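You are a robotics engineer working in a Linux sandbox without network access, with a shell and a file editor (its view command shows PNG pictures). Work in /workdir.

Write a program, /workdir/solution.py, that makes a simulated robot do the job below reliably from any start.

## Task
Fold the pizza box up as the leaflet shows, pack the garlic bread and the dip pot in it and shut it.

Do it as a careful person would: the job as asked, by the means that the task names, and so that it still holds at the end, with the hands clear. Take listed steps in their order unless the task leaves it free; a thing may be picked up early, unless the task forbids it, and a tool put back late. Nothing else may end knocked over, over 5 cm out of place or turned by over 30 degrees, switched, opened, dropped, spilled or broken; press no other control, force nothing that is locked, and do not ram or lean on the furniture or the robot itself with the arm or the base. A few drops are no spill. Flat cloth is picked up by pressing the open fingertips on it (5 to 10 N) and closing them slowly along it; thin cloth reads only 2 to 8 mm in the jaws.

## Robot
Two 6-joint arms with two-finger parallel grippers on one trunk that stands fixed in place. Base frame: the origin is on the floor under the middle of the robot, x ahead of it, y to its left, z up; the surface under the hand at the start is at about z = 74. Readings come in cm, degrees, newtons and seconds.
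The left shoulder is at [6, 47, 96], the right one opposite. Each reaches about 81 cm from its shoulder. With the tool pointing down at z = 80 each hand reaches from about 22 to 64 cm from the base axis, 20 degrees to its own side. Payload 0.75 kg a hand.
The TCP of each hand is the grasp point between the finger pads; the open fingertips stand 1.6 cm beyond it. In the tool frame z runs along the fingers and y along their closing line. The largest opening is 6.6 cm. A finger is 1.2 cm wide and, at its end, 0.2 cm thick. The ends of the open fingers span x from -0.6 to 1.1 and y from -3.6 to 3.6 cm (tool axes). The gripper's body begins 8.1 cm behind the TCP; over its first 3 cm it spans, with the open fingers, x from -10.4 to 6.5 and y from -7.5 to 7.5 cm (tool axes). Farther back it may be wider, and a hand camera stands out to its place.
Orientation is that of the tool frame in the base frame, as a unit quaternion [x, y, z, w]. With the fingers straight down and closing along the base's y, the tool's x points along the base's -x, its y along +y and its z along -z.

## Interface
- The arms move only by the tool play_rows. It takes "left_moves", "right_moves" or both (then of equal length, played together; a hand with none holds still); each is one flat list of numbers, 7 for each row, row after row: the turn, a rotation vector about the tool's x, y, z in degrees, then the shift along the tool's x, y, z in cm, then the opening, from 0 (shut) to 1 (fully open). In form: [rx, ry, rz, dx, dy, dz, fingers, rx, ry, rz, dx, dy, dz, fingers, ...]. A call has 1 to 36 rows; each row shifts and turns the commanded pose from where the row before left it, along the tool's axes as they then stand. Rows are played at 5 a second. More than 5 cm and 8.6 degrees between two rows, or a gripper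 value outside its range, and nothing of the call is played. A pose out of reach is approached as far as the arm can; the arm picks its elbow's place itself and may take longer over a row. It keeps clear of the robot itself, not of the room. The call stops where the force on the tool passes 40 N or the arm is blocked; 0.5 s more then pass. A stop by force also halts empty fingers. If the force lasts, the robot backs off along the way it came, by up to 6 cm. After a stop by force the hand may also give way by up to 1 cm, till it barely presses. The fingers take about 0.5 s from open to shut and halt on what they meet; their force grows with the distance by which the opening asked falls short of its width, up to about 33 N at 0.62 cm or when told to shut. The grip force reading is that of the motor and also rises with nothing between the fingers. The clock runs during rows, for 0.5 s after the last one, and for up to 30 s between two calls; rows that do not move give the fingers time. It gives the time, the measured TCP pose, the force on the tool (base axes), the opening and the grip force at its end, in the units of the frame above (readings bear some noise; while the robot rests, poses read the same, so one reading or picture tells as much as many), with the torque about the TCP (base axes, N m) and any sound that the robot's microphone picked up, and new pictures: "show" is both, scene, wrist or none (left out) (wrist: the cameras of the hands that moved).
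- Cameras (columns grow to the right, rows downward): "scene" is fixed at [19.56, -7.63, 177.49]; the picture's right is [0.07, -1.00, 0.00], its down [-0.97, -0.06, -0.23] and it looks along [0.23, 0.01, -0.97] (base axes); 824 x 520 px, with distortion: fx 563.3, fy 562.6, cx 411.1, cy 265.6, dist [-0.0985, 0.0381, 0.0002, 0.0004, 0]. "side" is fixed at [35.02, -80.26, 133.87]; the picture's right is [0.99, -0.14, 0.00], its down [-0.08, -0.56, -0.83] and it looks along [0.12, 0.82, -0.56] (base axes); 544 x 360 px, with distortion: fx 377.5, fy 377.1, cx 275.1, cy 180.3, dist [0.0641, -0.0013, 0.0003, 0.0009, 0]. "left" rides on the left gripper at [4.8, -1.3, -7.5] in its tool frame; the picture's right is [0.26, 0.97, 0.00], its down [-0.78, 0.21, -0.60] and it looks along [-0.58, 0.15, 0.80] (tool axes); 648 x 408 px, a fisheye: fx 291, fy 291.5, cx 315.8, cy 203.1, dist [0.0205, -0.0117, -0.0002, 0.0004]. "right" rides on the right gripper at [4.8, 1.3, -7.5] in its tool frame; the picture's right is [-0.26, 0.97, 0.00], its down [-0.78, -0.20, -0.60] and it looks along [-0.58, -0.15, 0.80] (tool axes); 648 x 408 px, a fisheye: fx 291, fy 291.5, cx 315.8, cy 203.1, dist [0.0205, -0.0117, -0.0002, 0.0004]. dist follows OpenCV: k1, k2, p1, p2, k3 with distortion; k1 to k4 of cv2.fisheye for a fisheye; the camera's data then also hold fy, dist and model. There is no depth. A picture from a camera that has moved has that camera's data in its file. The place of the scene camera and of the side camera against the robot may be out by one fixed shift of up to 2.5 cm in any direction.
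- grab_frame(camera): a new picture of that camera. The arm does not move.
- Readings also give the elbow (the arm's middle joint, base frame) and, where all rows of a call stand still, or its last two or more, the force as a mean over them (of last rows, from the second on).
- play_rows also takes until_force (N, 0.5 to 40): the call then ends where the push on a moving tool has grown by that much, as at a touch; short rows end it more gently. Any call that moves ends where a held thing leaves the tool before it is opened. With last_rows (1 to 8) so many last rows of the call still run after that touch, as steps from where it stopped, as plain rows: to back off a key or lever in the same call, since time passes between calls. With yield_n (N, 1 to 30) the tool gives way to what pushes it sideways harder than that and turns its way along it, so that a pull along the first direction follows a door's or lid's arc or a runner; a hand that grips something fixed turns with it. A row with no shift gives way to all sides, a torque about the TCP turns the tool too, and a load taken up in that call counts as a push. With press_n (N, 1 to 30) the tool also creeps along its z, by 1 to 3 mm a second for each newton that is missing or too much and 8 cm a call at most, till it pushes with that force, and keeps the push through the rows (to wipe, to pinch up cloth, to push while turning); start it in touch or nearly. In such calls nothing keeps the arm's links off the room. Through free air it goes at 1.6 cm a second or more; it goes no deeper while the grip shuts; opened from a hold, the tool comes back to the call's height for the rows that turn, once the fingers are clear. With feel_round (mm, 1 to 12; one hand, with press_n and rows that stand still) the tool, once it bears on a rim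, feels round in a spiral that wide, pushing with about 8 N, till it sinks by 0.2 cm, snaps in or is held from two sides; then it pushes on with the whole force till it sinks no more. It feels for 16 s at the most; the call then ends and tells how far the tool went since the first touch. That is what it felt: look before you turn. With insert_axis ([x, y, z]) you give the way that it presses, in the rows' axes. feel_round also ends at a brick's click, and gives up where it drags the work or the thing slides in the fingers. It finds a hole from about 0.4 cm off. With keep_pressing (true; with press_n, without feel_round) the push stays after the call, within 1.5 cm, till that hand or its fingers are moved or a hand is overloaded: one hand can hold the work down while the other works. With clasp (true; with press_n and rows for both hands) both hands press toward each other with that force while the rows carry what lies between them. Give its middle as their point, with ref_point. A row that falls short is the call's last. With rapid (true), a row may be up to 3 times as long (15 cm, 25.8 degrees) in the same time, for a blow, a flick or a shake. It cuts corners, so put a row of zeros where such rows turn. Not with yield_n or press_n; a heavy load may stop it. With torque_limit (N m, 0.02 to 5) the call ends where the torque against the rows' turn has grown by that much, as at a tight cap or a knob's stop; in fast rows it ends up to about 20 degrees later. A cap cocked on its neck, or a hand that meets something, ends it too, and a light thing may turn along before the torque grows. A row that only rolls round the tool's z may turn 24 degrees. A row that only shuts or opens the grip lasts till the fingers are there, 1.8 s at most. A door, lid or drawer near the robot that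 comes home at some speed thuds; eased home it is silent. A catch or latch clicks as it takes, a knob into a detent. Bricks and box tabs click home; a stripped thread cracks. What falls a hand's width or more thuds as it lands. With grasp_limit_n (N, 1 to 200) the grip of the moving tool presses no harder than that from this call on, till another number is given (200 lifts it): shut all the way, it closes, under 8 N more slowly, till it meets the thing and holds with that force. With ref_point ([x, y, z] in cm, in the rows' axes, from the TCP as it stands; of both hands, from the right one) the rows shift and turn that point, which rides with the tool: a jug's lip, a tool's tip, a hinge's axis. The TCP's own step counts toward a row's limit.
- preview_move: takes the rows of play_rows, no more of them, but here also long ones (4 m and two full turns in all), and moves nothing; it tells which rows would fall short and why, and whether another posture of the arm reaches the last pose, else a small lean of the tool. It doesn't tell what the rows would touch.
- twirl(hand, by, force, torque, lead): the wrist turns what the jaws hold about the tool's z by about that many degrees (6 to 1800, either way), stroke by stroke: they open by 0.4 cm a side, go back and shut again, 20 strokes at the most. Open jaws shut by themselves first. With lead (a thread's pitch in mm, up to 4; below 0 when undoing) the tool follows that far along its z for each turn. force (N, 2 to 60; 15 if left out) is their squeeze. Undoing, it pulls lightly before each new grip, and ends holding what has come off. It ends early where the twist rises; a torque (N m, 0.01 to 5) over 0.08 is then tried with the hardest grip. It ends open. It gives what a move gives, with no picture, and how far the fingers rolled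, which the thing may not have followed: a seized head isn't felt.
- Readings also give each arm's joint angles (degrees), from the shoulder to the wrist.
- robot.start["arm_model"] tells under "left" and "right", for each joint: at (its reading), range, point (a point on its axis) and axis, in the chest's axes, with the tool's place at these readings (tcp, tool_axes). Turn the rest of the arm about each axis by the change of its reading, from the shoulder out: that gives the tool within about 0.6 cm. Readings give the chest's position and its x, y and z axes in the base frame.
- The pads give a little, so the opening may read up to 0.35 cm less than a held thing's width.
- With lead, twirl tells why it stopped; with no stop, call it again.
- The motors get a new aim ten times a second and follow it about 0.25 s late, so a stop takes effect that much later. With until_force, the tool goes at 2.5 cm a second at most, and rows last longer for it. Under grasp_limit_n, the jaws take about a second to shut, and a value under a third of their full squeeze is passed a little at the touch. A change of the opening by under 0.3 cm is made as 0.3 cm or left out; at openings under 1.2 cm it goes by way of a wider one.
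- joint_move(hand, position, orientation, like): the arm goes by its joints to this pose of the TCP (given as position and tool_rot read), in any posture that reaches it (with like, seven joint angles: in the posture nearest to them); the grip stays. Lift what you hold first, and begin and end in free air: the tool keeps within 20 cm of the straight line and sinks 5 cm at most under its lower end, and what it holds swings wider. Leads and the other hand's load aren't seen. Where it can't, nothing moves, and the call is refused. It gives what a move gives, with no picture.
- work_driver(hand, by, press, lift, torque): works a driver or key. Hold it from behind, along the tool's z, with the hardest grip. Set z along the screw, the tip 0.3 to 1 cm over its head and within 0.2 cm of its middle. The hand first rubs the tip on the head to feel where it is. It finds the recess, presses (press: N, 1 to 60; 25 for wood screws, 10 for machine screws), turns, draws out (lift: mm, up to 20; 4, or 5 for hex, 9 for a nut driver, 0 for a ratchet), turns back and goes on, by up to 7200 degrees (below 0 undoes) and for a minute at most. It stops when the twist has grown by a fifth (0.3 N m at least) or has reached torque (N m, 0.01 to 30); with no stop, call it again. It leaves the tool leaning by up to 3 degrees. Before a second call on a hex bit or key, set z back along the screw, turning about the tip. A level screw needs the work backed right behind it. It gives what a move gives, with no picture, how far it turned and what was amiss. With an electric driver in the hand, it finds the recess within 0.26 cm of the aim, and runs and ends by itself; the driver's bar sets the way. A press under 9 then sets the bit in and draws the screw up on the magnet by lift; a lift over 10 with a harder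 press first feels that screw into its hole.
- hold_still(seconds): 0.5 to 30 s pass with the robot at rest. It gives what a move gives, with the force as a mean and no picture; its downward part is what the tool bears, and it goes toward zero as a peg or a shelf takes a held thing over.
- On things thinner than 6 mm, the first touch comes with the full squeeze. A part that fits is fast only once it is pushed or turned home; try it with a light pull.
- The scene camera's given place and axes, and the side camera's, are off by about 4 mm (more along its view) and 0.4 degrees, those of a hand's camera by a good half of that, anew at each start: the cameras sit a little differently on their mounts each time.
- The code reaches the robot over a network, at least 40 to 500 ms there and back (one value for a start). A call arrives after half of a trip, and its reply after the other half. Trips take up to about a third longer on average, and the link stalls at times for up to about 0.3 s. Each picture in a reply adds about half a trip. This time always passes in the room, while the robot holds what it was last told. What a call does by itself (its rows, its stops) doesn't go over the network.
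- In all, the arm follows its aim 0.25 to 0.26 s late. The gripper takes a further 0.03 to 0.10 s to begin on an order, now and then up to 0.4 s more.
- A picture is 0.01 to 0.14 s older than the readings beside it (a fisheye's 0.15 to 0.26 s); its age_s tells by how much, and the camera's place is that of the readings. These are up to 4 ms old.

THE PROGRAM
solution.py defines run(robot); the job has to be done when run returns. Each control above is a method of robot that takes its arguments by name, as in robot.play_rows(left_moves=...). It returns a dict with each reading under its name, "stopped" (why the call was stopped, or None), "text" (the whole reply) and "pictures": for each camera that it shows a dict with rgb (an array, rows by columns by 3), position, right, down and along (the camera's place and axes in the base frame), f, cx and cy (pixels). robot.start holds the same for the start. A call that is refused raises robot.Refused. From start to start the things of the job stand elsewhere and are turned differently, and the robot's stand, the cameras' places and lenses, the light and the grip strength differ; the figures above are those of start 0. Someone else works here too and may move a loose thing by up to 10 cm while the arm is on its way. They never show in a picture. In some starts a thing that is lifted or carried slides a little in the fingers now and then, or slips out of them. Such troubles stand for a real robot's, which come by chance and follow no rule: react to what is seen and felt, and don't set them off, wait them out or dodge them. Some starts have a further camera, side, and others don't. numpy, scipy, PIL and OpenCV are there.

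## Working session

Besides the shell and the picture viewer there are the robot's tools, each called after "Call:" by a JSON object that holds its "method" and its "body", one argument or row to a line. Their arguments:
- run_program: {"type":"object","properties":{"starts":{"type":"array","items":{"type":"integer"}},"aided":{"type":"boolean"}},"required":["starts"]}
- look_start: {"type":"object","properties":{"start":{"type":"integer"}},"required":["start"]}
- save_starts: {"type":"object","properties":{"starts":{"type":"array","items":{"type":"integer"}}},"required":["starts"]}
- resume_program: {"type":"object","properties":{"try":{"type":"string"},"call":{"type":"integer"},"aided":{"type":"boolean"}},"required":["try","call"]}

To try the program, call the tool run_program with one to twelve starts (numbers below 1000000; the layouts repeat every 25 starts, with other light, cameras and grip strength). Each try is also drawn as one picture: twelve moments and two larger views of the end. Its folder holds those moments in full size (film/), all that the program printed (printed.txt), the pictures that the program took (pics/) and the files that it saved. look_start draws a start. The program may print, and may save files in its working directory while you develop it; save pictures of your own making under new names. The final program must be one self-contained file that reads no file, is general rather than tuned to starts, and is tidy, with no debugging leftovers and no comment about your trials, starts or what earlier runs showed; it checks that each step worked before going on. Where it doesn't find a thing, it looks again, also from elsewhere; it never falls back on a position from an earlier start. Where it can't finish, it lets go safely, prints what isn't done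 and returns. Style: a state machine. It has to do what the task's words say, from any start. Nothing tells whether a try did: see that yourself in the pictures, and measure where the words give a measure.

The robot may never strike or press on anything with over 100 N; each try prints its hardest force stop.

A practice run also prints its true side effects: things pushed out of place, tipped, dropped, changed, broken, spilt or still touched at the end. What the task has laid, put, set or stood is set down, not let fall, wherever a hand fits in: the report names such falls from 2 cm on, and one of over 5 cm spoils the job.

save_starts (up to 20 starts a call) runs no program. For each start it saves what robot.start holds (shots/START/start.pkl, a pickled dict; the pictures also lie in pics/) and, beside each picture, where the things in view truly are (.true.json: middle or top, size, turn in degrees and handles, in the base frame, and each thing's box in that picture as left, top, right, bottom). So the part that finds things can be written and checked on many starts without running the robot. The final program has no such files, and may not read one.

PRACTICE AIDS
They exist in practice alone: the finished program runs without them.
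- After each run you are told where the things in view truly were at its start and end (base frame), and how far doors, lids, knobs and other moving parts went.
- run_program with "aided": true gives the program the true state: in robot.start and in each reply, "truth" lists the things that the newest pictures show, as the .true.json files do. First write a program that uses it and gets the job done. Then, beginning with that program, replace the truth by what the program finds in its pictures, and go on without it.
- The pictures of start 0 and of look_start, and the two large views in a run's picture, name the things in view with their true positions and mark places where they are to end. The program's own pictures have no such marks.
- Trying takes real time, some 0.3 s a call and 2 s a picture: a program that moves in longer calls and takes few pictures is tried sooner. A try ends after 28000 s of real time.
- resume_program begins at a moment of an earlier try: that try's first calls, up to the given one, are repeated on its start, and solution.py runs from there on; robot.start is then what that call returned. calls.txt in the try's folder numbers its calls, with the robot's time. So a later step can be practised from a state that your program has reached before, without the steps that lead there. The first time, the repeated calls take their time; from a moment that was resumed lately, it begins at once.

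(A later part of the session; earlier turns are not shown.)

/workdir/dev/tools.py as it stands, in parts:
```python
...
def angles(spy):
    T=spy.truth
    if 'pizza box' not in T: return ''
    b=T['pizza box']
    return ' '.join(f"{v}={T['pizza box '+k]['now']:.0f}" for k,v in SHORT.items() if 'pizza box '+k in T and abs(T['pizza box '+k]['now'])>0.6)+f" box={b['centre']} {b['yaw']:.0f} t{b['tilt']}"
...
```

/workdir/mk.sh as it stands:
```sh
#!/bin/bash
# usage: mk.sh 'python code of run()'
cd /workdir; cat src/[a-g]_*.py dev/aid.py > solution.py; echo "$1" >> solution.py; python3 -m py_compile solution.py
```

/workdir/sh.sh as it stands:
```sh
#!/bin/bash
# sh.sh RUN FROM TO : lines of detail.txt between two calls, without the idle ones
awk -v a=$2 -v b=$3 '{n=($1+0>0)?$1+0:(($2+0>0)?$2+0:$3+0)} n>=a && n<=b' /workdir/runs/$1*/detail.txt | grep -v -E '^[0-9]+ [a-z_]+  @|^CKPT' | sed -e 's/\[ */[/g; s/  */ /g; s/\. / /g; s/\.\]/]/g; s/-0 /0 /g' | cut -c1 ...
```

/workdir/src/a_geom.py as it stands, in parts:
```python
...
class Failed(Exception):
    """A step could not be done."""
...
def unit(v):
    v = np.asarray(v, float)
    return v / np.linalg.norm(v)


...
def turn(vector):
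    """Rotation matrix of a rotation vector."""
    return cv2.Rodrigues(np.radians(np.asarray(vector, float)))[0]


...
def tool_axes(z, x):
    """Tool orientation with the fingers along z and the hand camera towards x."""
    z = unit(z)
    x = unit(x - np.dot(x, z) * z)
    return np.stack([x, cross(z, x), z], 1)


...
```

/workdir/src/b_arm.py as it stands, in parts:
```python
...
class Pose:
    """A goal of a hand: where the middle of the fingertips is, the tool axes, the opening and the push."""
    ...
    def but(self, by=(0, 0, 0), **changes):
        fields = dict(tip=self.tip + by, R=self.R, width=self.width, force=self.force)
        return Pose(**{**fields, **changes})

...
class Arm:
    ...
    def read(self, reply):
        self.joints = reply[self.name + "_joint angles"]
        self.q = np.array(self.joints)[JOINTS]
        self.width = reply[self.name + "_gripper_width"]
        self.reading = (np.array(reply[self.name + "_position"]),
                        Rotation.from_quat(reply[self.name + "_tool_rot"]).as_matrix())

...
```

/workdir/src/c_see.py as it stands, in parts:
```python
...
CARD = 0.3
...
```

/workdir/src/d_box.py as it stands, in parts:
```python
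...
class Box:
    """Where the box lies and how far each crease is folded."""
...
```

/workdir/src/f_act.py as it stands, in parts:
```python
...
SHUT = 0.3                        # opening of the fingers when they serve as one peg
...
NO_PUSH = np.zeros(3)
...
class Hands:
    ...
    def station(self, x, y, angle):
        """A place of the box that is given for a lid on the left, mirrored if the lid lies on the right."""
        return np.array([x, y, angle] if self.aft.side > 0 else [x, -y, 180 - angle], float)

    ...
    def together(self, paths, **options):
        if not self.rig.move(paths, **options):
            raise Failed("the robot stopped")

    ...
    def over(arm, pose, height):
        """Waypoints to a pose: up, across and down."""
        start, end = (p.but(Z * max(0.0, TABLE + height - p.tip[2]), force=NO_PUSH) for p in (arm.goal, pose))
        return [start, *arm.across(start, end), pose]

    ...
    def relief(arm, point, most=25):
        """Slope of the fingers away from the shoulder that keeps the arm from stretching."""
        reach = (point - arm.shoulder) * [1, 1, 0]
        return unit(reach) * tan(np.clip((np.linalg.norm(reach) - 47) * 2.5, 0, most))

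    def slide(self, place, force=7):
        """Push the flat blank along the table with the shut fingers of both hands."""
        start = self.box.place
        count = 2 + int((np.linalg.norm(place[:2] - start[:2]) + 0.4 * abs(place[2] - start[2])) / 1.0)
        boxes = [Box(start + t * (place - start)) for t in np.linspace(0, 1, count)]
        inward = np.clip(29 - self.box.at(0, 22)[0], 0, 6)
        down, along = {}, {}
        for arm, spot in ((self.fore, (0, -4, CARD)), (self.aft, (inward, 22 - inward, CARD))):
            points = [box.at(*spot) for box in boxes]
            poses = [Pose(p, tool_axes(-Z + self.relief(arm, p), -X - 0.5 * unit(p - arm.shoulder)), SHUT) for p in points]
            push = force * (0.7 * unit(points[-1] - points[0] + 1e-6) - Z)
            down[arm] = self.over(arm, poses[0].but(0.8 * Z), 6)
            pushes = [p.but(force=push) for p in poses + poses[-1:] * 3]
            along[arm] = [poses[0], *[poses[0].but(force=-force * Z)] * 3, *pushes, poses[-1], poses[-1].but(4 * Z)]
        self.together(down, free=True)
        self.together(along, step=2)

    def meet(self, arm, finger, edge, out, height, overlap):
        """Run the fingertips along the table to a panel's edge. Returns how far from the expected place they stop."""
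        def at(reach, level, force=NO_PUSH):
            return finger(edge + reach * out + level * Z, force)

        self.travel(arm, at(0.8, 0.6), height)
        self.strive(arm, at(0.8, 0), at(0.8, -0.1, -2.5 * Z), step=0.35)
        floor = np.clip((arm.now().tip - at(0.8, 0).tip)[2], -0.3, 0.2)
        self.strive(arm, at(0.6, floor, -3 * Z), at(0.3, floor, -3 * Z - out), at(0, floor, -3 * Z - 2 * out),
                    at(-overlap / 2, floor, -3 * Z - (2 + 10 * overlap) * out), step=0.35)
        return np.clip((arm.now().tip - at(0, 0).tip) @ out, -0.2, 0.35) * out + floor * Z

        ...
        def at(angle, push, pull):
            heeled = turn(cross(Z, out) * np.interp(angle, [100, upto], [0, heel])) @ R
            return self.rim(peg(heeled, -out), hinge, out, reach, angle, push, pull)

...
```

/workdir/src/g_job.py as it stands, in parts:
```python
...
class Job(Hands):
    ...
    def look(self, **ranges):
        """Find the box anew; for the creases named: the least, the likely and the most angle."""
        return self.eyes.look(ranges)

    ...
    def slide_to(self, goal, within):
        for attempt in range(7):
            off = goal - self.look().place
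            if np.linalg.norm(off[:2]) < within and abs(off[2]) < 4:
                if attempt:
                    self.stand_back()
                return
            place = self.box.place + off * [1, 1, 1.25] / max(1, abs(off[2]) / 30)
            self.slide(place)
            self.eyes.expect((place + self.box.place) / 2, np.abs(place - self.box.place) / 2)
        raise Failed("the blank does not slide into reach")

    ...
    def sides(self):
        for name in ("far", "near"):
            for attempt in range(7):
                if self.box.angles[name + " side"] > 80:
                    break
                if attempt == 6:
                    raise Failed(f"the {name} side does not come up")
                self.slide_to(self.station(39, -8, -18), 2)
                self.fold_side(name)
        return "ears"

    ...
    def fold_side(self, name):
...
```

```bash
cd /workdir && cat runs/113_start13/printed.txt | cut -c1-250 | head -70; ./sh.sh 113_start13 20 130 | head -120
```

```text
position 57 43,-11,22 44,-10,1 43,-10,-10 42,-9,-12 41,-9,-13 41,-9,-15 40,-9,-15 | 
position: the blank does not slide into reach
position 108 40,-9,-16 | 
sides 119 p2 p13 p18 S p0 p0 p0 S S S 39,-9,-18 S S S | ns=27 fs=90 ffe=-33 fbe=-33
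sides: the near side does not come up
sides 329 39,-9,-18 S S S 39,-8,-18 S S S | ns=85 nfe=-12 nbe=-7
ears 463 F F F F | nfe=86 nbe=87 ffe=82 fbe=85
hook 539 ! p1 p6 S | front=9 top=69
  ? 645 front_wall [-0.0 0.2 0.1] ffe=90-8
front_wall 602  | front=90 top=82 inner=98 ffe=90
  ? 652 loosen [-0.0 0.3 -0.0] ffe=90-8
  ? 663 loosen [0.1 0.1 0.3] ffe=90-8
  ? 671 loosen [0.0 0.1 0.0] ffe=90-8
  ? 679 loosen [-0.0 0.1 -0.0] ffe=90-8
  ? 687 loosen [-0.0 0.1 -0.0] ffe=90-8
  ? 695 loosen [-0.0 0.1 -0.0] ffe=90-8
  ? 703 loosen [-0.0 0.1 0.0] ffe=90-8
  ? 711 loosen [-0.0 0.1 -0.0] ffe=90-8
  ? 722 loosen [-0.0 0.1 -0.0] ffe=90-8
back_wall 645 ! p0 p0 p0 p0 p0 p0 p0 ! p0 | 
back_wall: an end of the blank does not come off the table
  ? 776 loosen [0.1 0.1 0.3] ffe=90-8
  ? 787 loosen [0.1 0.1 0.3] ffe=90-8
  ? 795 loosen [0.0 0.1 0.3] ffe=90-8
  ? 803 loosen [0.1 0.1 0.4] ffe=90-8
  ? 811 loosen [0.1 0.1 0.3] ffe=90-8
back_wall 731 ! p0 ! p0 p0 p0 ! p0 p3 p1 p1 | 
back_wall: an end of the blank does not come off the table
back_wall 820 p3 | back=28
wings 847 F F | back=0 nw=47 fw=47
  ? 935 crease_wings [0.2 -0.1 0.5] lid=0-8
crease_wings 904 S S | top=89 inner=91 nw=99 fw=102
back_wall 948  | back=19
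flap 967 F | back=13 flap=56
pack 985  | 
shut 1031  | back=88 lid=94 flap=85
25 LOOK survey [0.01 0.03 0.2] 
26 FIND garlic bread None [-0.1 0.1 0.4]
27 FIND garlic bread None [-0.1 0.1 0.3]
32 FIND garlic bread left [0.5 0 -1.1]
35 FIND garlic bread left [0.5 -0.1 -1.1]
36 carry l[-0.1 0.1 0 ] F6 d48p53 @40.7,-12.1,42
37 carry l[-0.2 0.1 -0.1] F6 d48p53 w4.7 @40.7,-12.1,42
38 carry l[-0.2 0.1 -0.1] F6 d48p53 w4.7 @40.7,-12.1,42
41 carry l[0 0.4 0.1] F10 d51p59 w4.7 @40.7,-12.1,42
42 carry l[0 0.2 -0.1] F8 d52p68 w5.9 @40.7,-12.1,42
44 FIND dip pot None [-0.1 0.1 -35 ]
45 FIND dip pot None [-0.1 0.1 -35 ]
49 FIND dip pot right [-0.1 0.2 -35 ]
50 carry r[0 0 0.1] F9 d26p29 @40.7,-12.1,42
51 carry r[-0.1 0 0 ] F9 d26p28 w4.8 @40.7,-12.1,42
52 carry r[-0.1 0 0 ] F8 d26p28 w4.8 @40.7,-12.1,42
55 carry r[-0.3 0 0.2] F15 d47p40 w4.7 @40.7,-12.1,42
56 carry r[0 -0.1 0.2] F10 d48p51 w5.9 @40.7,-12.1,42
61 LOOK slide_to [0.01 0.04 0.2] 
63 slide r[-0.1 0 0.2] F10 d47p54 l[-0.2 -0.1 0.1] F9 d48p45 @42.9,-10.7,22
67 LOOK slide_to [-0.03 0.11 0.1] 
69 slide r[0.1 0.1 0 ] F10 d48p54 l[0 -0.2 0.1] F8 d48p42 @43.7,-10.1,1
73 LOOK slide_to [-0.00 0.20 0.1] 
75 slide r[0 0.2 0.2] F10 d48p55 l[0.1 -0.1 0.2] F9 d48p38 @43.3,-9.7,-10
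79 LOOK slide_to [0.06 0.12 0.1] 
81 slide r[0 0.2 0.1] F9 d48p55 l[0.2 0.1 0.2] F9 d48p41 @42.2,-9.1,-12
85 LOOK slide_to [0.06 0.17 0.3] 
87 slide r[0 0 -0] F9 d48p55 l[0.1 -0.2 0.1] F9 d48p42 @41.2,-8.9,-13
91 LOOK slide_to [-0.02 0.15 -0.1] 
93 slide r[0 0 0.1] F9 d48p55 l[0.2 -0.2 0.1] F9 d48p42 @40.8,-8.7,-15
97 LOOK slide_to [0.03 0.16 0.3] 
99 slide r[0 0.1 0.2] F9 d47p54 l[0.1 0 0.3] F9 d48p42 @40.2,-8.6,-15
102 recover l[0.1 0 0.2] F10 d48p42 r[0.1 0 0.1] F8 d48p55 @40.2,-8.6,-15
103 recover l[0.1 -0.1 0.3] F19 d47p48 r[0.2 0.1 0 ] F10 d48p63 @40.2,-8.6,-15
108 LOOK recover [0.03 0.11 -0.0] 
112 LOOK slide_to [0.02 0.12 -0.0] 
114 slide r[0.1 0.2 0.2] F9 d48p55 l[-0.1 -0.1 0 ] F8 d48p42 @40.1,-8.5,-16
118 LOOK slide_to [-0.00 0.14 0.0] 
123 LOOK slide_to [-0.00 0.08 -0.1] 
125 stand l[0 -0.1 -0.3] F19 d53p28 @40.1,-8.6,-16
130 LOOK fold_side [-0.04 0.13 -0.1] 
```

```bash
cd /workdir && ./sh.sh 113_start13 130 300 | grep -v LOOK | head -110
```

```text
132 meet r[0.1 0 0.2] F21 d54p44 l[0.1 0.1 0 ] F24 d53p28 @40.2,-8.7,-16
133 meet r[0.2 -0.2 0 ] F31 d53p43 l[0.1 0.1 0 ] F25 d53p28 @40.2,-8.7,-16
134 pry r[-0.2 0.1 -0.3] F25 d54p49 l[0.1 0.1 0 ] F25 d53p28 fs=2 @40.1,-8.7,-16
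140 meet r[0.3 0.4 0.2] F6 d54p44 l[0.1 0.2 0 ] F24 d53p28 @40.1,-8.7,-16
141 meet r[0.2 0.1 0.1] F30 d53p43 l[0.1 0.2 0 ] F25 d53p28 @40.1,-8.7,-16
142 pry r[-0.1 0.3 0.2] F25 d55p49 l[0.1 0.2 0 ] F25 d53p28 fs=13 @40.1,-8.7,-16
148 meet r[0.3 0.4 0.3] F16 d54p44 l[0.1 0.2 0 ] F26 d53p28 @40.1,-8.7,-16
149 meet r[0.2 0 0 ] F20 d53p43 l[0.1 0.1 0 ] F25 d53p27 @40.1,-8.7,-16
150 pry r[-0.2 0.1 0 ] F26 d54p48 l[0 0.1 0 ] F25 d53p28 fs=18 @40.1,-8.7,-16
156 sweep r[0.4 0.1 0.5] F24 d46p40 l[0.1 0.2 -0.1] F23 d53p27 fs=141 ffe=-10 fbe=-10 @40.1,-8.7,-16
157 dwelt fs=158 ffe=-69 fbe=-69 @40.1,-8.7,-16
158 sweep r[-0.1 0.1 0.1] F22 d51p51 fs=90 ffe=-33 fbe=-33 @40.1,-8.7,-16
169 stand r[0.1 0.2 0.2] F13 d51p51 @39.6,-8.0,-16
176 meet l[0 0.4 -0.4] F15 d45p32 r[0.1 -0.1 -0.1] F27 d51p51 @39.6,-8.0,-16
177 meet l[-0.3 -0.1 -0.2] F28 d45p34 r[0.1 -0.1 -0.1] F27 d51p51 @39.6,-8.0,-16
179 pry l[0.2 -0.1 0 ] F19 d44p34 r[-0.1 0 0 ] F29 d51p51 ns=4 @39.6,-8.0,-16
186 meet l[0.2 -0.2 0.1] F5 d45p32 r[0 0 -0] F27 d51p51 @39.6,-8.0,-16
187 meet l[-0.3 0.1 -0.3] F17 d45p34 r[0 0 -0] F26 d51p51 @39.6,-8.0,-16
189 pry l[0.2 0 0.1] F19 d44p35 r[0 -0.1 0 ] F27 d51p51 ns=14 @39.7,-8.0,-16
196 meet l[0 0 -0.2] F10 d45p32 r[-0.1 0 -0.1] F24 d51p51 @39.7,-8.0,-16
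197 meet l[-0.7 -0.1 -0.1] F30 d45p34 r[-0.1 0 -0.1] F24 d51p51 @39.7,-8.0,-16
199 pry l[0.2 0 0.2] F19 d44p34 r[0 0 0] F29 d51p51 ns=24 @39.6,-8.0,-16
206 sweep l[0.1 0.8 -1.2] F7 d45p25 r[0 0 -0] F25 d51p51 @39.6,-8.0,-16
208 sweep l[0.2 0 0.1] F18 d43p38 @39.6,-8.0,-16
219 stand r[0 0.1 0.1] F14 d50p50 @39.2,-8.7,-16
226 sweep l[0 0.8 -1.3] F6 d45p25 r[0 -0.1 -0.1] F27 d50p50 @39.2,-8.7,-16
228 sweep l[0 0.1 -0.2] F18 d43p38 @39.2,-8.7,-16
239 stand r[-0.1 0.3 0.2] F11 d49p49 @38.7,-9.3,-16
246 sweep l[0.1 1 -1.6] F6 d45p25 r[0 -0.1 -0.1] F24 d49p49 ns=27 @38.7,-9.3,-16
248 sweep l[0.1 0.3 -0.4] F19 d44p39 @38.7,-9.3,-16
259 slide r[-0.3 -0.3 -0.3] F9 d47p54 l[0.1 -0.2 -0.2] F9 d48p42 @39.1,-8.9,-18
266 stand r[-0.3 0 0.1] F14 d49p49 @39.2,-8.8,-17
273 sweep l[0 0.9 -1.3] F7 d45p26 r[0 -0.1 -0.1] F25 d50p49 @39.2,-8.8,-17
275 sweep l[0.3 0.1 0.1] F18 d44p40 @39.2,-8.8,-17
286 stand r[-0.2 0.1 0.2] F24 d49p48 @38.9,-9.2,-17
293 sweep l[0.1 0.9 -1.4] F7 d45p26 r[0 -0.1 -0.1] F27 d49p49 @38.9,-9.2,-18
295 sweep l[0.3 -0.1 0.2] F18 d44p40 @38.9,-9.2,-18
```

```bash
cd /workdir && ./sh.sh 113_start13 645 730 | head -70; ./sh.sh 113_start13 820 847 | head -30
```

```text
645 LOOK front_wall [-0.01 0.22 0.1] top=82+12 ffe=90-8
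647 stand r[-0.1 -0.1 -0.2] F24 d53p38 @34.7,3.9,-0
652 LOOK loosen [-0.03 0.25 -0.0] top=82+12 ffe=90-8
654 meet l[-0.2 0.1 0 ] F23 d29p31 w3.2 r[0.1 0 0 ] F22 d53p38 @34.7,3.9,-0
 STOP 655 stopped in row 4 (left hand): the force on the tool passed its limit at 42 N (the readings are from after the 
658 meet l[0 0 -0] F6 d30p31 w3.5 r[0.1 -0.1 -0.1] F21 d53p38 @34.6,4.0,-1
659 pry l[0 -0.3 0 ] F11 d33p60 w3.2 r[0 -0.1 0 ] F20 d53p38 @34.6,4.0,-1
663 LOOK loosen [0.12 0.07 0.3] top=82+12 ffe=90-8
665 meet l[-0.1 0 0 ] F12 d29p30 w3.2 r[0 -0.1 0 ] F20 d53p38 @34.7,4.0,-0
666 meet l[0.1 0.7 0 ] F34 d30p30 w3.4 r[0.1 -0.1 0 ] F20 d53p38 @34.6,4.0,-1
667 pry l[0 -0.1 -0.1] F13 d33p59 w3.2 r[0 -0.1 0 ] F23 d53p38 @34.7,4.0,-0
671 LOOK loosen [0.01 0.07 0.0] top=82+12 ffe=90-8
673 meet l[-0.1 0.1 0.1] F21 d29p31 w3.2 r[0.1 -0.1 -0.1] F20 d53p38 @34.7,4.0,-0
674 meet l[0.6 -0.3 0.3] F8 d30p30 w3.2 r[0 -0.1 -0.1] F22 d53p38 @34.7,4.0,-0
675 pry l[0.1 -0.2 0 ] F12 d33p59 w3.2 r[0 -0.1 -0.1] F21 d53p38 @34.7,4.0,-0
679 LOOK loosen [-0.01 0.08 -0.0] top=82+12 ffe=90-8
681 meet l[0.1 0 0.1] F15 d29p31 w3.2 r[0 -0.1 -0.1] F20 d53p38 @34.7,4.0,-0
682 meet l[0.4 -0.2 0.1] F9 d30p30 w3.2 r[0 -0.1 -0.1] F22 d53p38 @34.7,4.0,-0
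683 pry l[0 -0.2 0 ] F13 d33p59 w3.2 r[0 -0.1 -0.1] F21 d53p38 @34.7,4.0,-0
687 LOOK loosen [-0.01 0.08 -0.0] top=82+12 ffe=90-8
689 meet l[0 -0.1 0 ] F16 d29p30 w3.2 r[0 -0.1 -0.1] F19 d53p38 @34.7,4.0,-0
690 meet l[0.2 0.5 0 ] F28 d30p30 w3.4 r[0 -0.1 -0.1] F20 d53p38 @34.7,4.0,-0
691 pry l[0.2 -0.1 0 ] F15 d33p59 w3.2 r[0 -0.1 -0.1] F22 d53p38 @34.7,4.0,-0
695 LOOK loosen [-0.02 0.09 -0.0] top=82+12 ffe=90-8
697 meet l[-0.1 0.1 0 ] F19 d29p31 w3.2 r[0 -0.1 -0.1] F19 d53p38 @34.7,4.0,-0
698 meet l[0.2 0.4 0 ] F14 d30p30 w3.3 r[0.1 -0.1 -0.1] F26 d53p38 @34.7,4.0,-0
699 pry l[0 -0.2 0.1] F12 d33p59 w3.2 r[0 -0.1 -0.1] F21 d53p38 @34.7,4.0,-0
703 LOOK loosen [-0.01 0.09 0.0] top=82+12 ffe=90-8
705 meet l[0 0.1 0 ] F20 d29p30 w3.2 r[0.1 -0.1 -0.1] F20 d53p38 @34.7,4.0,-0
706 meet l[0.3 0.4 0.1] F28 d30p31 w3.4 r[0.1 -0.1 -0.1] F21 d53p38 @34.7,4.0,-0
707 pry l[0.2 -0.2 0.2] F14 d33p59 w3.2 r[0 -0.1 -0.1] F21 d53p38 @34.7,4.0,-0
711 LOOK loosen [-0.02 0.10 -0.0] top=82+11 ffe=90-8
713 meet l[-0.2 -0.1 0 ] F21 d29p31 w3.2 r[0.1 -0.1 -0.1] F19 d53p38 @34.7,4.0,-0
 STOP 714 stopped in row 4 (left hand): the force on the tool passed its limit at 44 N (the readings are from after the 
717 meet l[0.1 0 0 ] F5 d30p31 w3.5 r[0 -0.1 0 ] F23 d53p38 @34.7,4.0,-0
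718 pry l[0.2 -0.1 0 ] F13 d33p59 w3.2 r[0.1 0 0 ] F25 d53p38 @34.7,4.0,-0
722 LOOK loosen [-0.01 0.13 -0.0] top=82+11 ffe=90-8
725 recover l[0 0 -0] F11 d33p59 w3.2 r[0.1 0 0 ] F8 d53p38 @34.7,4.0,-0
726 recover l[0.5 -0.1 0.1] F9 d36p71 w3.2 r[0 0.3 0 ] F22 d51p41 @34.5,3.8,-1
820 LOOK recover [0.03 0.24 0.2] top=82+11 ffe=90-8
822 stand r[0 0 -0.2] F18 d53p38 @34.6,3.9,-1
827 LOOK loosen [0.00 0.23 0.2] top=82+11 ffe=90-8
829 meet l[-0.1 -0.2 0.1] F19 d30p31 w3.2 r[0.1 0 0 ] F19 d53p38 @34.6,3.9,-1
830 meet l[0.3 -0.3 0.1] F8 d30p30 w3.2 r[0.1 0 0 ] F22 d53p38 @34.6,3.9,-1
831 pry l[0 -0.3 -0.1] F12 d33p59 w3.2 r[0 0 -0] F22 d53p38 lid=3 @34.6,3.9,-1
835 LOOK loosen [0.04 0.14 0.2] top=82+11 ffe=90-8
837 back_wall l[0.3 -0.1 0 ] F15 d45p56 w2.0 back=84 lid=19 flap=2 nbe=89 fbe=89 @34.6,3.9,-1
838 dwelt back=86 lid=17 @34.6,3.9,-1
839 back_wall l[0.4 -0.2 0.3] F10 d34p68 w2.0 back=35 lid=6 nbe=87 fbe=86 @34.6,3.9,-1
843 LOOK back_wall [0.07 0.14 0.2] top=82+11 back=35-3 lid=6+3 ffe=90-8
845 haul r[-0.2 0.1 -0.1] F9 d47p42 w0.9 top=83 lid=4 @34.2,4.3,0
846 haul back=30 @38.1,-0.7,4
847 let_go r[-0.2 0.3 0.1] F9 d47p52 w3.0 inner=95 back=28 @38.1,-0.5,4
```

```bash
cd /workdir && cp -r src src_old4 && sed -i 's/    def slide(self, place, force=7):/    def slide(self, place, force=7, pace=1.0):/; s|0.4 \* abs(place\[2\] - start\[2\])) / 1.0)|0.4 * abs(place[2] - start[2])) / pace)|' src/f_act.py && ./mk.sh 'def run(robot):
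    j=load(robot,"113_start13","position2"); j.eyes.__class__=TrueEyes; j.tries=[]
    j.look()
    for force,pace in ((7,1),(4,1),(12,1),(7,0.3),(7,2),(2.5,1)):
        for d in ((-3,0,0),(3,0,0)):
            a=j.look().place
            try: j.slide(a+d,force,pace)
            except Failed as e: print(e)
            print(force,pace,d,j.look().place-a)
' && ls runs/113_start13/ck_*
```

```text
runs/113_start13/ck_back_wall.pkl
runs/113_start13/ck_back_wall2.pkl
runs/113_start13/ck_back_wall3.pkl
runs/113_start13/ck_back_wall4.pkl
runs/113_start13/ck_crease_wings.pkl
runs/113_start13/ck_ears.pkl
runs/113_start13/ck_flap.pkl
runs/113_start13/ck_front_wall.pkl
runs/113_start13/ck_hook.pkl
runs/113_start13/ck_make_room.pkl
runs/113_start13/ck_pack.pkl
runs/113_start13/ck_position.pkl
runs/113_start13/ck_position2.pkl
runs/113_start13/ck_shut.pkl
runs/113_start13/ck_sides.pkl
runs/113_start13/ck_sides2.pkl
runs/113_start13/ck_survey.pkl
runs/113_start13/ck_wings.pkl
```

Call:
{"method": "resume_program", "body": {
  "try": "runs/113_start13",
  "call": 108,
  "aided": true
}}

```text
start 13: the program ran to its end; ended at 223 s after 24 calls; force stops 0; side effects: none; picture: runs/114_start13/film.png
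truly, at the start (base frame, cm): pizza box middle [40.4, -11.9, 74.1], turned 42.0 degrees; garlic bread middle [50.4, 32.1, 75.2], turned -12.0 degrees; pizza box inside top [40.3, -11.8, 74.3], turned 42.0 degrees; dip pot middle [24.2, -30.6, 75.1], turned 35.0 degrees; pizza box left side middle [31.8, -19.7, 74.1], turned to 0.0 degrees (shut 90.0, open 0.0); pizza box left front ear middle [40.1, -28.8, 74.1], turned to -0.0 degrees (shut 90.0, open 0.0); pizza box lid middle [24.5, 5.6, 74.1], turned to 0.0 degrees (shut 90.0, open 0.0); pizza box front wall middle [48.6, -20.9, 74.1], turned to -0.0 degrees (shut 90.0, open 0.0); pizza box wall top middle [50.4, -23.0, 74.1], turned to -0.0 degrees (shut 90.0, open 0.0); pizza box back wall middle [32.3, -3.0, 74.1], turned to -0.0 degrees (shut 90.0, open 0.0); pizza box left back ear middle [23.7, -10.8, 74.1], turned to 0.0 degrees (shut 90.0, open 0.0); pizza box right lid wing middle [32.1, 13.0, 74.1], turned to 0.0 degrees (shut 90.0, open 0.0); pizza box inner wall middle [52.3, -25.0, 74.1], turned to 0.0 degrees (shut 90.0, open 0.0); pizza box right back ear middle [40.9, 4.8, 74.1], turned to 0.0 degrees (shut 90.0, open 0.0); pizza box left lid wing middle [16.4, -1.3, 74.1], turned to 0.0 degrees (shut 90.0, open 0.0); pizza box lid flap middle [17.0, 13.9, 74.1], turned to 0.0 degrees (shut 90.0, open 0.0)
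truly, at the end (base frame, cm): pizza box middle [42.0, -7.7, 74.2], turned -18.0 degrees; garlic bread middle [56.1, 49.9, 75.2], turned 0.0 degrees; pizza box inside top [42.1, -7.6, 74.3], turned -18.0 degrees; dip pot middle [56.8, -49.1, 75.1], turned -116.0 degrees; pizza box lid middle [49.6, 14.8, 74.1], turned to -0.0 degrees (shut 90.0, open 0.0); pizza box front wall middle [38.2, -19.2, 74.2], turned to 0.0 degrees (shut 90.0, open 0.0); pizza box back wall middle [45.9, 3.8, 74.1], turned to -0.0 degrees (shut 90.0, open 0.0); pizza box left lid wing middle [39.6, 18.4, 74.2], turned to 0.1 degrees (shut 90.0, open 0.0); pizza box right lid wing middle [59.7, 11.7, 74.2], turned to 0.1 degrees (shut 90.0, open 0.0); pizza box wall top middle [37.3, -21.9, 74.2], turned to -0.0 degrees (shut 90.0, open 0.0); pizza box right side middle [53.1, -11.4, 74.2], turned to 0.0 degrees (shut 90.0, open 0.0); pizza box lid flap middle [53.1, 25.3, 74.2], turned to 0.1 degrees (shut 90.0, open 0.0); pizza box left side middle [31.0, -4.1, 74.2], turned to 0.0 degrees (shut 90.0, open 0.0); pizza box right front ear middle [49.2, -23.0, 74.2], turned to 0.0 degrees (shut 90.0, open 0.0); pizza box inner wall middle [36.5, -24.5, 74.2], turned to -0.0 degrees (shut 90.0, open 0.0); pizza box left front ear middle [27.2, -15.7, 74.2], turned to 0.0 degrees (shut 90.0, open 0.0)
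truly, parts that move: pizza box left side turns from 90 (shut) to 0 (open) degrees: 0 at the start, 0 to 0 on the way, 0 at the end; pizza box left front ear turns from 90 (shut) to 0 (open) degrees: -0 at the start, -0 to -0 on the way, 0 at the end; pizza box lid turns from 90 (shut) to 0 (open) degrees: 0 at the start, 0 to 0 on the way, -0 at the end; pizza box front wall turns from 90 (shut) to 0 (open) degrees: -0 at the start, -0 to -0 on the way, 0 at the end; pizza box wall top turns from 90 (shut) to 0 (open) degrees: -0 at the start, -0 to -0 on the way, -0 at the end; pizza box back wall turns from 90 (shut) to 0 (open) degrees: -0 at the start, -0 to -0 on the way, -0 at the end; pizza box left back ear turns from 90 (shut) to 0 (open) degrees: 0 at the start, 0 to 0 on the way, 0 at the end; pizza box right lid wing turns from 90 (shut) to 0 (open) degrees: 0 at the start, 0 to 0.1 on the way, 0.1 at the end
7 1 (-3, 0, 0) [-2.6  0.   0.5]
7 1 (3, 0, 0) [ 2.9  0.2 -0.5]
4 1 (-3, 0, 0) [-2.6 -0.2  0. ]
4 1 (3, 0, 0) [ 3.1  0.2 -0.3]
12 1 (-3, 0, 0) [-3.2  0.  -0.2]
12 1 (3, 0, 0) [ 2.8  0.1 -1.1]
7 0.3 (-3, 0, 0) [-2.9 -0.1  0. ]
7 0.3 (3, 0, 0) [ 3.1  0.2 -0.8]
7 2 (-3, 0, 0) [-2.7  0.1  0. ]
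7 2 (3, 0, 0) [ 2.9  0.1 -0.8]
2.5 1 (-3, 0, 0) [-1.3 -0.1  1.1]
2.5 1 (3, 0, 0) [ 2.6  0.2 -1.3]
```

```bash
cd /workdir && python3 - <<'E'
import re
p='src/f_act.py'; s=open(p).read()
a=s.index('    def slide(self'); b=s.index('    def meet(self')
s=s[:a]+'''    def slide(self, place, force=8):
        """Push the flat blank along the table with the shut fingers of both hands: first round, then straight."""
        box = self.box
        pivot, swing = box.at(0, 9), place[2] - box.place[2]
        turning = [np.r_[(pivot + turn(Z * a) @ (box.origin - pivot))[:2], box.place[2] + a]
                   for a in np.linspace(0, swing, 2 + int(abs(swing) / 4))]
        shifting = np.linspace(turning[-1], place, 2 + int(np.linalg.norm(place - turning[-1])))
        inward = np.clip(29 - box.at(0, 22)[0], 0, 6)
        down, along = {}, {}
        for arm, spot in ((self.fore, (0, -4, CARD)), (self.aft, (inward, 22 - inward, CARD))):
            def touch(point, push=NO_PUSH):
                return Pose(point, tool_axes(-Z + self.relief(arm, point), -X - 0.5 * unit(point - arm.shoulder)), SHUT, push)

            first = touch(box.at(*spot))
            down[arm], along[arm] = self.over(arm, first.but(0.8 * Z), 6), [first, *[first.but(force=-force * Z)] * 3]
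            for places in (turning, shifting):
                points = [Box(place).at(*spot) for place in places]
                push = force * (0.6 * unit(points[-1] - points[0] + 1e-6) - Z)
                along[arm] += [touch(point, push) for point in points + points[-1:] * 2]
            along[arm] += [touch(points[-1]), touch(points[-1] + 4 * Z)]
        self.together(down, free=True)
        self.together(along, step=2)

'''+s[b:]
open(p,'w').write(s)
p='src/g_job.py'; s=open(p).read()
s=s.replace('''        for attempt in range(7):
            off = goal - self.look().place''','''        for attempt in range(9):
            off = goal - self.look().place''')
s=s.replace('''        for name in ("far", "near"):
            for attempt in range(7):
                if self.box.angles[name + " side"] > 80:
                    break
                if attempt == 6:
                    raise Failed(f"the {name} side does not come up")
                self.slide_to(self.station(39, -8, -18), 2)
                self.fold_side(name)''','''        for name in ("far", "near"):
            for attempt in range(7):
                if self.box.angles[name + " side"] > 80:
                    break
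                if attempt == 6:
                    raise Failed(f"the {name} side does not come up")
                self.slide_to(self.station(39, -8, -18), 2.5)
                self.fold_side(name)''')
open(p,'w').write(s)
E
cat dry.py | head -80
```

```text
"""dry.py START [v]: kinematic dry run of the whole job with an idealised box."""
import sys,os,pickle,glob,json,numpy as np,collections
os.makedirs('/tmp/dry',exist_ok=True); os.chdir('/tmp/dry'); sys.path.insert(0,'/workdir'); import common
for f in sorted(glob.glob('/workdir/src/[a-g]_*.py'))+['/workdir/dev/clear.py']: exec(compile(open(f).read(),f,'exec'))
V='v' in sys.argv; seen=set()
def play(s,plans,free,options,carrying=False):
    f=sys._getframe(1); names=[]
    while f.f_code.co_name!='run':
        if f.f_code.co_name not in('move','go','together'): names.append(f"{f.f_code.co_name}:{f.f_lineno}")
        f=f.f_back
    out=[]
    for a,plan in plans.items():
        Q=np.array([a.aim]+[r[1] for r in plan]); d=[a.posture(r[0])[1] for r in plan]
        o=[x for x in s.arms.values() if x is not a][0]
        gap=min(dist(cloud(r[0]),(plans[o][min(i,len(plans[o])-1)][0] if o in plans else o.goal)) for i,r in list(enumerate(plan))[::-3])
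        c=np.concatenate([cloud(r[0]) for r in plan[::-2]]); low=c[c[:,2]<85]
        bad=max(d)>55.5 or min(d)<18 or Q[1:,4].min()<19 or Q[1:,4].max()>106 or gap<1.5 or (len(low) and low[:,0].min()<18.5) or np.abs(np.diff(Q,axis=0)).max()>28 or c[:,2].min()<75
        if bad or V: out.append(f"{a.name[0]} d{min(d):.0f}-{max(d):.0f} p{Q[1:,4].min():.0f}-{Q[1:,4].max():.0f} r{Q[1:,5].min():.0f}..{Q[1:,5].max():.0f} dq{np.abs(np.diff(Q,axis=0)).max():.0f} gap{gap:.1f} xmin{low[:,0].min() if len(low) else 99:.0f} zmin{c[:,2].min():.0f}")
        a.goal,a.aim,a.way,a.sent=plan[-1]; a.q=a.aim; a.width=a.goal.width or 4.8
    for a,plan in plans.items():
        if 'carry' not in str(names) and 'hover' not in str(names) and hasattr(EYES[0],'things'):
            g=min(dist(t.outline()+Z,r[0]) for t in EYES[0].things.values() for r in plan[::-2])
            if g<3: out.append(f'{a.name} THING {g:.1f}')
    if out: print('  ','<'.join(names[:3]),*out)
    s.heard+='click'; return True

Rig.press=lambda *a:True; Rig.settle=lambda *a,**k:None; Rig.play=play; Rig.pin=lambda s,a:None; Hands.dwell=lambda s,t:None
class Fake(Eyes):
    def survey(s):
        b=T['pizza box']; s.box=Box([*b['centre'][:2],(b['yaw']+90)%360-90]); s.things={n:Thing(n,[*T[n]['centre'][:2],TABLE],T[n]['yaw']) for n in SHAPES}; return 1
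    def look(s,ranges):
        s.box=Box(s.box.place,s.box.angles|s.next); s.next={}; return s.box
    next={}
    def find(s,name): return s.things[name]
    def close_up(s,t,arm): return t
def after(name,f):
    g=getattr(Job,name)
    def h(s,*a,**k):
        r=g(s,*a,**k); s.eyes.next={**s.eyes.next,**(f(s,*a) or {})}; return r
    setattr(Job,name,h)
def which(s,out): return 'far side' if out@s.box.U>.9 else 'near side' if out@s.box.U<-.9 else 'front' if out@s.box.V<0 else 'lid'
after('pry',lambda s,arm,f,h,out,*a:{which(s,out):10})
after('sweep',lambda s,arm,f,h,out,L,*a:{which(s,out)[:-4]+'wing':99} if L<4.5 else {which(s,out):90,which(s,out)[:-4]+'front ear':-30,which(s,out)[:-4]+'back ear':-30} if 'side' in which(s,out) else {'top':68,'front':8})
after('bend_top',lambda s:{'top':34,'front':0}); after('raise_front',lambda s:{'front':50}); after('work_tabs_home',lambda s:{'front':90,'top':88,'inner':92})
after('fork_wing',lambda s,n:{n+' wing':48}); after('stand',lambda s,arm,p,R,f=0,*a:{'back':4,'lid':0} if f==8 else {}); after('tuck',lambda s:{'back':90,'lid':90,'flap':88}); after('lower_lid',lambda s:{'back':90,'lid':70})
def ear(s,n,e,u): s.eyes.box=s.box.but(**{f'{n} {e} ear':84})
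after('fold_ear',ear); after('fork',lambda s,arm,at,a,upto,*r:{'flap':58} if upto==116 else {})
def slid(s,p): s.eyes.box=Box(p-[0,0,.2*(p[2]-s.box.place[2])]); s.eyes.expect=lambda *a:s.eyes.__dict__.pop('expect')
after('slide',slid)
def carried(s,name,place,way,*a): s.eyes.things[name]=Thing(name,place,np.degrees(np.arctan2(way[1],way[0])))
after('carry',carried); _l=Job.loosen
def loosen(s,arm,panel,*a):
    _l(s,arm,panel,*a)
    if panel=='flap': s.eyes.next={'back':34 if s.box.angles['far wing']<80 else 21,'lid':8}
Job.loosen=loosen
def rec(s,state): raise SystemExit
Job.recover=rec
for i in [int(x) for x in sys.argv[1].split(',')]:
    T=common.truth(i); print('START',i)
    if any(n not in T for n in SHAPES): continue
    class R: start=common.start(i)
    rig=Rig(R()); job=Job(rig,Fake(rig)); EYES=[job.eyes]
    if len(sys.argv)>2 and sys.argv[2]!='v': setattr(job,sys.argv[2],lambda:'done')
    try: job.run()
    except SystemExit: pass
```

```bash
cd /workdir && grep -n "def slide" -A 24 src/f_act.py | head -40 && grep -n "range(9)\|2.5)" src/g_job.py | head && timeout 500 python3 dry.py 0,1,2,3,4,5,6,7,8,9,10,11,12,13,14,15,16,17,18,19,20,21,22,23,24 sides 2>&1 | grep -v "^$" | cut -c1-170 | head -90
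```

```text
118:    def slide(self, place, force=8):
119-        """Push the flat blank along the table with the shut fingers of both hands: first round, then straight."""
120-        box = self.box
121-        pivot, swing = box.at(0, 9), place[2] - box.place[2]
122-        turning = [np.r_[(pivot + turn(Z * a) @ (box.origin - pivot))[:2], box.place[2] + a]
123-                   for a in np.linspace(0, swing, 2 + int(abs(swing) / 4))]
124-        shifting = np.linspace(turning[-1], place, 2 + int(np.linalg.norm(place - turning[-1])))
125-        inward = np.clip(29 - box.at(0, 22)[0], 0, 6)
126-        down, along = {}, {}
127-        for arm, spot in ((self.fore, (0, -4, CARD)), (self.aft, (inward, 22 - inward, CARD))):
128-            def touch(point, push=NO_PUSH):
129-                return Pose(point, tool_axes(-Z + self.relief(arm, point), -X - 0.5 * unit(point - arm.shoulder)), SHUT, push)
130-
131-            first = touch(box.at(*spot))
132-            down[arm], along[arm] = self.over(arm, first.but(0.8 * Z), 6), [first, *[first.but(force=-force * Z)] * 3]
133-            for places in (turning, shifting):
134-                points = [Box(place).at(*spot) for place in places]
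135-                push = force * (0.6 * unit(points[-1] - points[0] + 1e-6) - Z)
136-                along[arm] += [touch(point, push) for point in points + points[-1:] * 2]
137-            along[arm] += [touch(points[-1]), touch(points[-1] + 4 * Z)]
138-        self.together(down, free=True)
139-        self.together(along, step=2)
140-
141-    def meet(self, arm, finger, edge, out, height, overlap):
142-        """Run the fingertips along the table to a panel's edge. Returns how far from the expected place they stop."""
62:        for attempt in range(9):
82:                self.slide_to(self.station(39, -8, -18), 2.5)
343:                arm, R = self.hold_for(sign, 27 if sign > 0 else 22.5)
444:                route = [(18, 24, 2.5), (15, 13, 6.3)] if arm is self.aft else [(u + 6, -26, 2.5), (u + 3, -19, 6.3)]
543:        self.together({arm: [arm.goal.but(width=OPENING if arm.width > 3 else arm.width + 2.5)] * 3 for arm in arms if arm.goal.width < SHUT}
START 0
START 1
START 2
START 3
START 4
   step_aside:92<survey:39 l d29-57 p72-91 r-46..64 dq14 gap63.7 xmin99 zmin97
START 5
START 6
START 7
START 8
START 9
START 10
   carry:433<h:39<make_room:53 r d41-53 p19-31 r-51..5 dq8 gap87.4 xmin46 zmin78
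   carry:434<h:39<make_room:53 r d41-41 p17-18 r-57..-53 dq2 gap104.8 xmin46 zmin76
   carry:436<h:39<make_room:53 r d41-41 p18-26 r-56..-34 dq9 gap103.7 xmin46 zmin76
START 11
START 12
START 13
   step_aside:92<survey:39 l d31-58 p78-106 r-46..62 dq13 gap13.6 xmin99 zmin101
START 14
START 15
START 16
START 17
START 18
START 19
START 20
START 21
START 22
   step_aside:92<survey:39 r d31-58 p78-99 r-46..56 dq14 gap19.1 xmin99 zmin101
START 23
START 24
```

```bash
cd /workdir && ./mk.sh 'def run(robot):
    j=load(robot,"113_start13","sides2"); j.tries=[]
    arm,R=j.hold_for(-1,3.0); box=j.look(); out=-box.U; hinge=box.at(-9.17,9); holder=j.other(arm); hold=holder.goal.force
    print("seen",box.angles["near side"],"true",true_box(j.eyes).angles["near side"], box.place-true_box(j.eyes).place)
    for lean,push,low in ((0,6,10),(0,6,0),(8,6,10),(0,10,10),(8,10,10)):
        start=true_box(j.eyes).angles["near side"]
        if start>32: break
        print("--",lean,push,low,start)
        f=peg(turn(cross(Z,out)*lean)@R,-out)
        j.travel(arm,f(hinge+(4.87*cos(start)+1.5)*out+max(.5,4.87*sin(start)-1.2)*Z),4)
        for a,p,q in [(start-low-2,push/2,0)]+[(a,push,4.5) for a in np.arange(start-low,start+17,8)]:
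            j.go(arm,j.rim(f,hinge,out,4.87,a,p,q)); b=true_box(j.eyes)
            e=arm.now().tip-f(hinge).tip
            print("%.0f tip out %.2f z %.2f | ns %.1f F%.0f %s"%(a,e@out,e[2],b.angles["near side"],np.linalg.norm(j.rig.robot.last[arm.name+"_contact_force"]),info(arm)),np.round((arm.now().tip-arm.goal.tip)@b.axes,2))
        j.go(arm,arm.goal.but(2*out+Z,force=NO_PUSH))
'
```

```text
(no output)
```

Call:
{"method": "resume_program", "body": {
  "try": "runs/113_start13",
  "call": 329,
  "aided": true
}}

```text
start 13: the program ran to its end; ended at 516 s after 41 calls; force stops 0; side effects: pizza box is still touched; picture: runs/115_start13/film.png
truly, at the start (base frame, cm): pizza box middle [40.4, -11.9, 74.1], turned 42.0 degrees; garlic bread middle [50.4, 32.1, 75.2], turned -12.0 degrees; pizza box inside top [40.3, -11.8, 74.3], turned 42.0 degrees; dip pot middle [24.2, -30.6, 75.1], turned 35.0 degrees; pizza box left side middle [31.8, -19.7, 74.1], turned to 0.0 degrees (shut 90.0, open 0.0); pizza box left front ear middle [40.1, -28.8, 74.1], turned to -0.0 degrees (shut 90.0, open 0.0); pizza box lid middle [24.5, 5.6, 74.1], turned to 0.0 degrees (shut 90.0, open 0.0); pizza box front wall middle [48.6, -20.9, 74.1], turned to -0.0 degrees (shut 90.0, open 0.0); pizza box wall top middle [50.4, -23.0, 74.1], turned to -0.0 degrees (shut 90.0, open 0.0); pizza box back wall middle [32.3, -3.0, 74.1], turned to -0.0 degrees (shut 90.0, open 0.0); pizza box left back ear middle [23.7, -10.8, 74.1], turned to 0.0 degrees (shut 90.0, open 0.0); pizza box right lid wing middle [32.1, 13.0, 74.1], turned to 0.0 degrees (shut 90.0, open 0.0); pizza box inner wall middle [52.3, -25.0, 74.1], turned to 0.0 degrees (shut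 90.0, open 0.0); pizza box right back ear middle [40.9, 4.8, 74.1], turned to 0.0 degrees (shut 90.0, open 0.0); pizza box left lid wing middle [16.4, -1.3, 74.1], turned to 0.0 degrees (shut 90.0, open 0.0); pizza box lid flap middle [17.0, 13.9, 74.1], turned to 0.0 degrees (shut 90.0, open 0.0)
truly, at the end (base frame, cm): pizza box middle [37.8, -9.9, 74.1], turned -18.0 degrees; garlic bread middle [56.1, 49.9, 75.2], turned 0.0 degrees; pizza box inside top [37.9, -9.8, 74.3], turned -18.0 degrees; dip pot middle [56.8, -49.1, 75.1], turned -116.0 degrees; pizza box left back ear middle [30.8, 5.1, 75.3], turned to 0.7 degrees (shut 90.0, open 0.0); pizza box right side middle [46.5, -12.8, 76.6], turned to 89.7 degrees (shut 90.0, open 0.0); pizza box back wall middle [41.6, 1.6, 74.1], turned to 0.0 degrees (shut 90.0, open 0.0); pizza box left side middle [27.0, -6.4, 75.3], turned to 27.4 degrees (shut 90.0, open 0.0); pizza box right back ear middle [51.5, -2.2, 76.6], turned to -32.7 degrees (shut 90.0, open 0.0); pizza box front wall middle [34.1, -21.5, 74.2], turned to 0.0 degrees (shut 90.0, open 0.0); pizza box left lid wing middle [35.2, 16.2, 74.2], turned to 0.1 degrees (shut 90.0, open 0.0); pizza box wall top middle [33.2, -24.1, 74.2], turned to -0.0 degrees (shut 90.0, open 0.0); pizza box left front ear middle [23.3, -18.1, 75.3], turned to 0.0 degrees (shut 90.0, open 0.0); pizza box inner wall middle [32.3, -26.7, 74.2], turned to -0.0 degrees (shut 90.0, open 0.0); pizza box lid middle [45.2, 12.6, 74.1], turned to -0.0 degrees (shut 90.0, open 0.0); pizza box right lid wing middle [55.4, 9.7, 74.2], turned to 0.1 degrees (shut 90.0, open 0.0)
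truly, parts that move: pizza box left side turns from 90 (shut) to 0 (open) degrees: 0 at the start, 0 to 46.8 on the way, 27.4 at the end; pizza box left front ear turns from 90 (shut) to 0 (open) degrees: -0 at the start, -0 to -0 on the way, 0 at the end; pizza box lid turns from 90 (shut) to 0 (open) degrees: 0 at the start, 0 to 0 on the way, -0 at the end; pizza box front wall turns from 90 (shut) to 0 (open) degrees: -0 at the start, -0 to 0.1 on the way, 0 at the end; pizza box wall top turns from 90 (shut) to 0 (open) degrees: -0 at the start, -0 to -0 on the way, -0 at the end; pizza box back wall turns from 90 (shut) to 0 (open) degrees: -0 at the start, -0 to -0 on the way, 0 at the end; pizza box left back ear turns from 90 (shut) to 0 (open) degrees: 0 at the start, 0 to 4.3 on the way, 0.7 at the end; pizza box right lid wing turns from 90 (shut) to 0 (open) degrees: 0 at the start, 0 to 0.1 on the way, 0.1 at the end
seen 29.08470487240056 true 27.4 [-0.   0.1 -0. ]
-- 0 6 10 27.4
15 tip out 4.49 z 1.08 | ns 27.4 F18 d43p34 [ 0.2  0.1 -0.1]
17 tip out 4.14 z 1.65 | ns 35.0 F7 d43p34 [0.5 0.1 0.3]
25 tip out 3.82 z 2.11 | ns 39.8 F12 d43p34 [0.6 0.1 0.2]
33 tip out 3.66 z 2.54 | ns 41.9 F12 d43p36 [0.4 0.2 0. ]
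41 tip out 2.89 z 3.32 | ns 27.4 F10 d44p36 [0.8 0.2 0.2]
-- 0 6 0 27.4
25 tip out 4.44 z 1.79 | ns 27.4 F15 d43p35 [-0.   0.2 -0.2]
27 tip out 3.40 z 2.57 | ns 27.4 F8 d43p35 [0.9 0.1 0.5]
35 tip out 3.08 z 2.99 | ns 27.4 F9 d44p36 [0.9 0.1 0.3]
43 tip out 2.77 z 3.42 | ns 27.4 F9 d44p37 [0.8 0.1 0.2]
-- 8 6 10 27.4
15 tip out 4.50 z 1.03 | ns 27.4 F15 d41p24 [ 0.2  0.2 -0.1]
17 tip out 3.99 z 1.66 | ns 36.1 F9 d41p24 [0.7 0.2 0.3]
25 tip out 3.67 z 2.12 | ns 40.8 F13 d41p24 [0.7 0.2 0.2]
33 tip out 3.47 z 2.58 | ns 43.9 F12 d41p25 [0.6 0.2 0. ]
41 tip out 2.85 z 3.45 | ns 27.4 F10 d42p26 [0.8 0.1 0.4]
-- 0 10 10 27.4
15 tip out 4.46 z 1.06 | ns 27.5 F20 d43p34 [ 0.2  0.1 -0.1]
17 tip out 4.08 z 1.69 | ns 35.8 F11 d43p34 [0.6 0.  0.4]
25 tip out 3.63 z 2.27 | ns 44.7 F11 d43p35 [0.8 0.  0.3]
33 tip out 3.46 z 2.53 | ns 45.7 F12 d43p35 [ 0.6  0.1 -0. ]
41 tip out 3.38 z 2.96 | ns 46.8 F12 d44p37 [ 0.3  0.2 -0.1]
-- 8 10 10 27.4
15 tip out 4.23 z 1.10 | ns 27.4 F15 d41p23 [ 0.5  0.4 -0.1]
17 tip out 3.90 z 1.71 | ns 36.0 F14 d41p23 [0.8 0.3 0.4]
25 tip out 3.62 z 2.13 | ns 41.5 F12 d41p24 [0.8 0.3 0.2]
33 tip out 3.34 z 2.46 | ns 44.6 F12 d41p25 [ 0.8  0.4 -0.1]
41 tip out 3.03 z 3.12 | ns 27.9 F9 d42p26 [0.7 0.3 0.1]
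```

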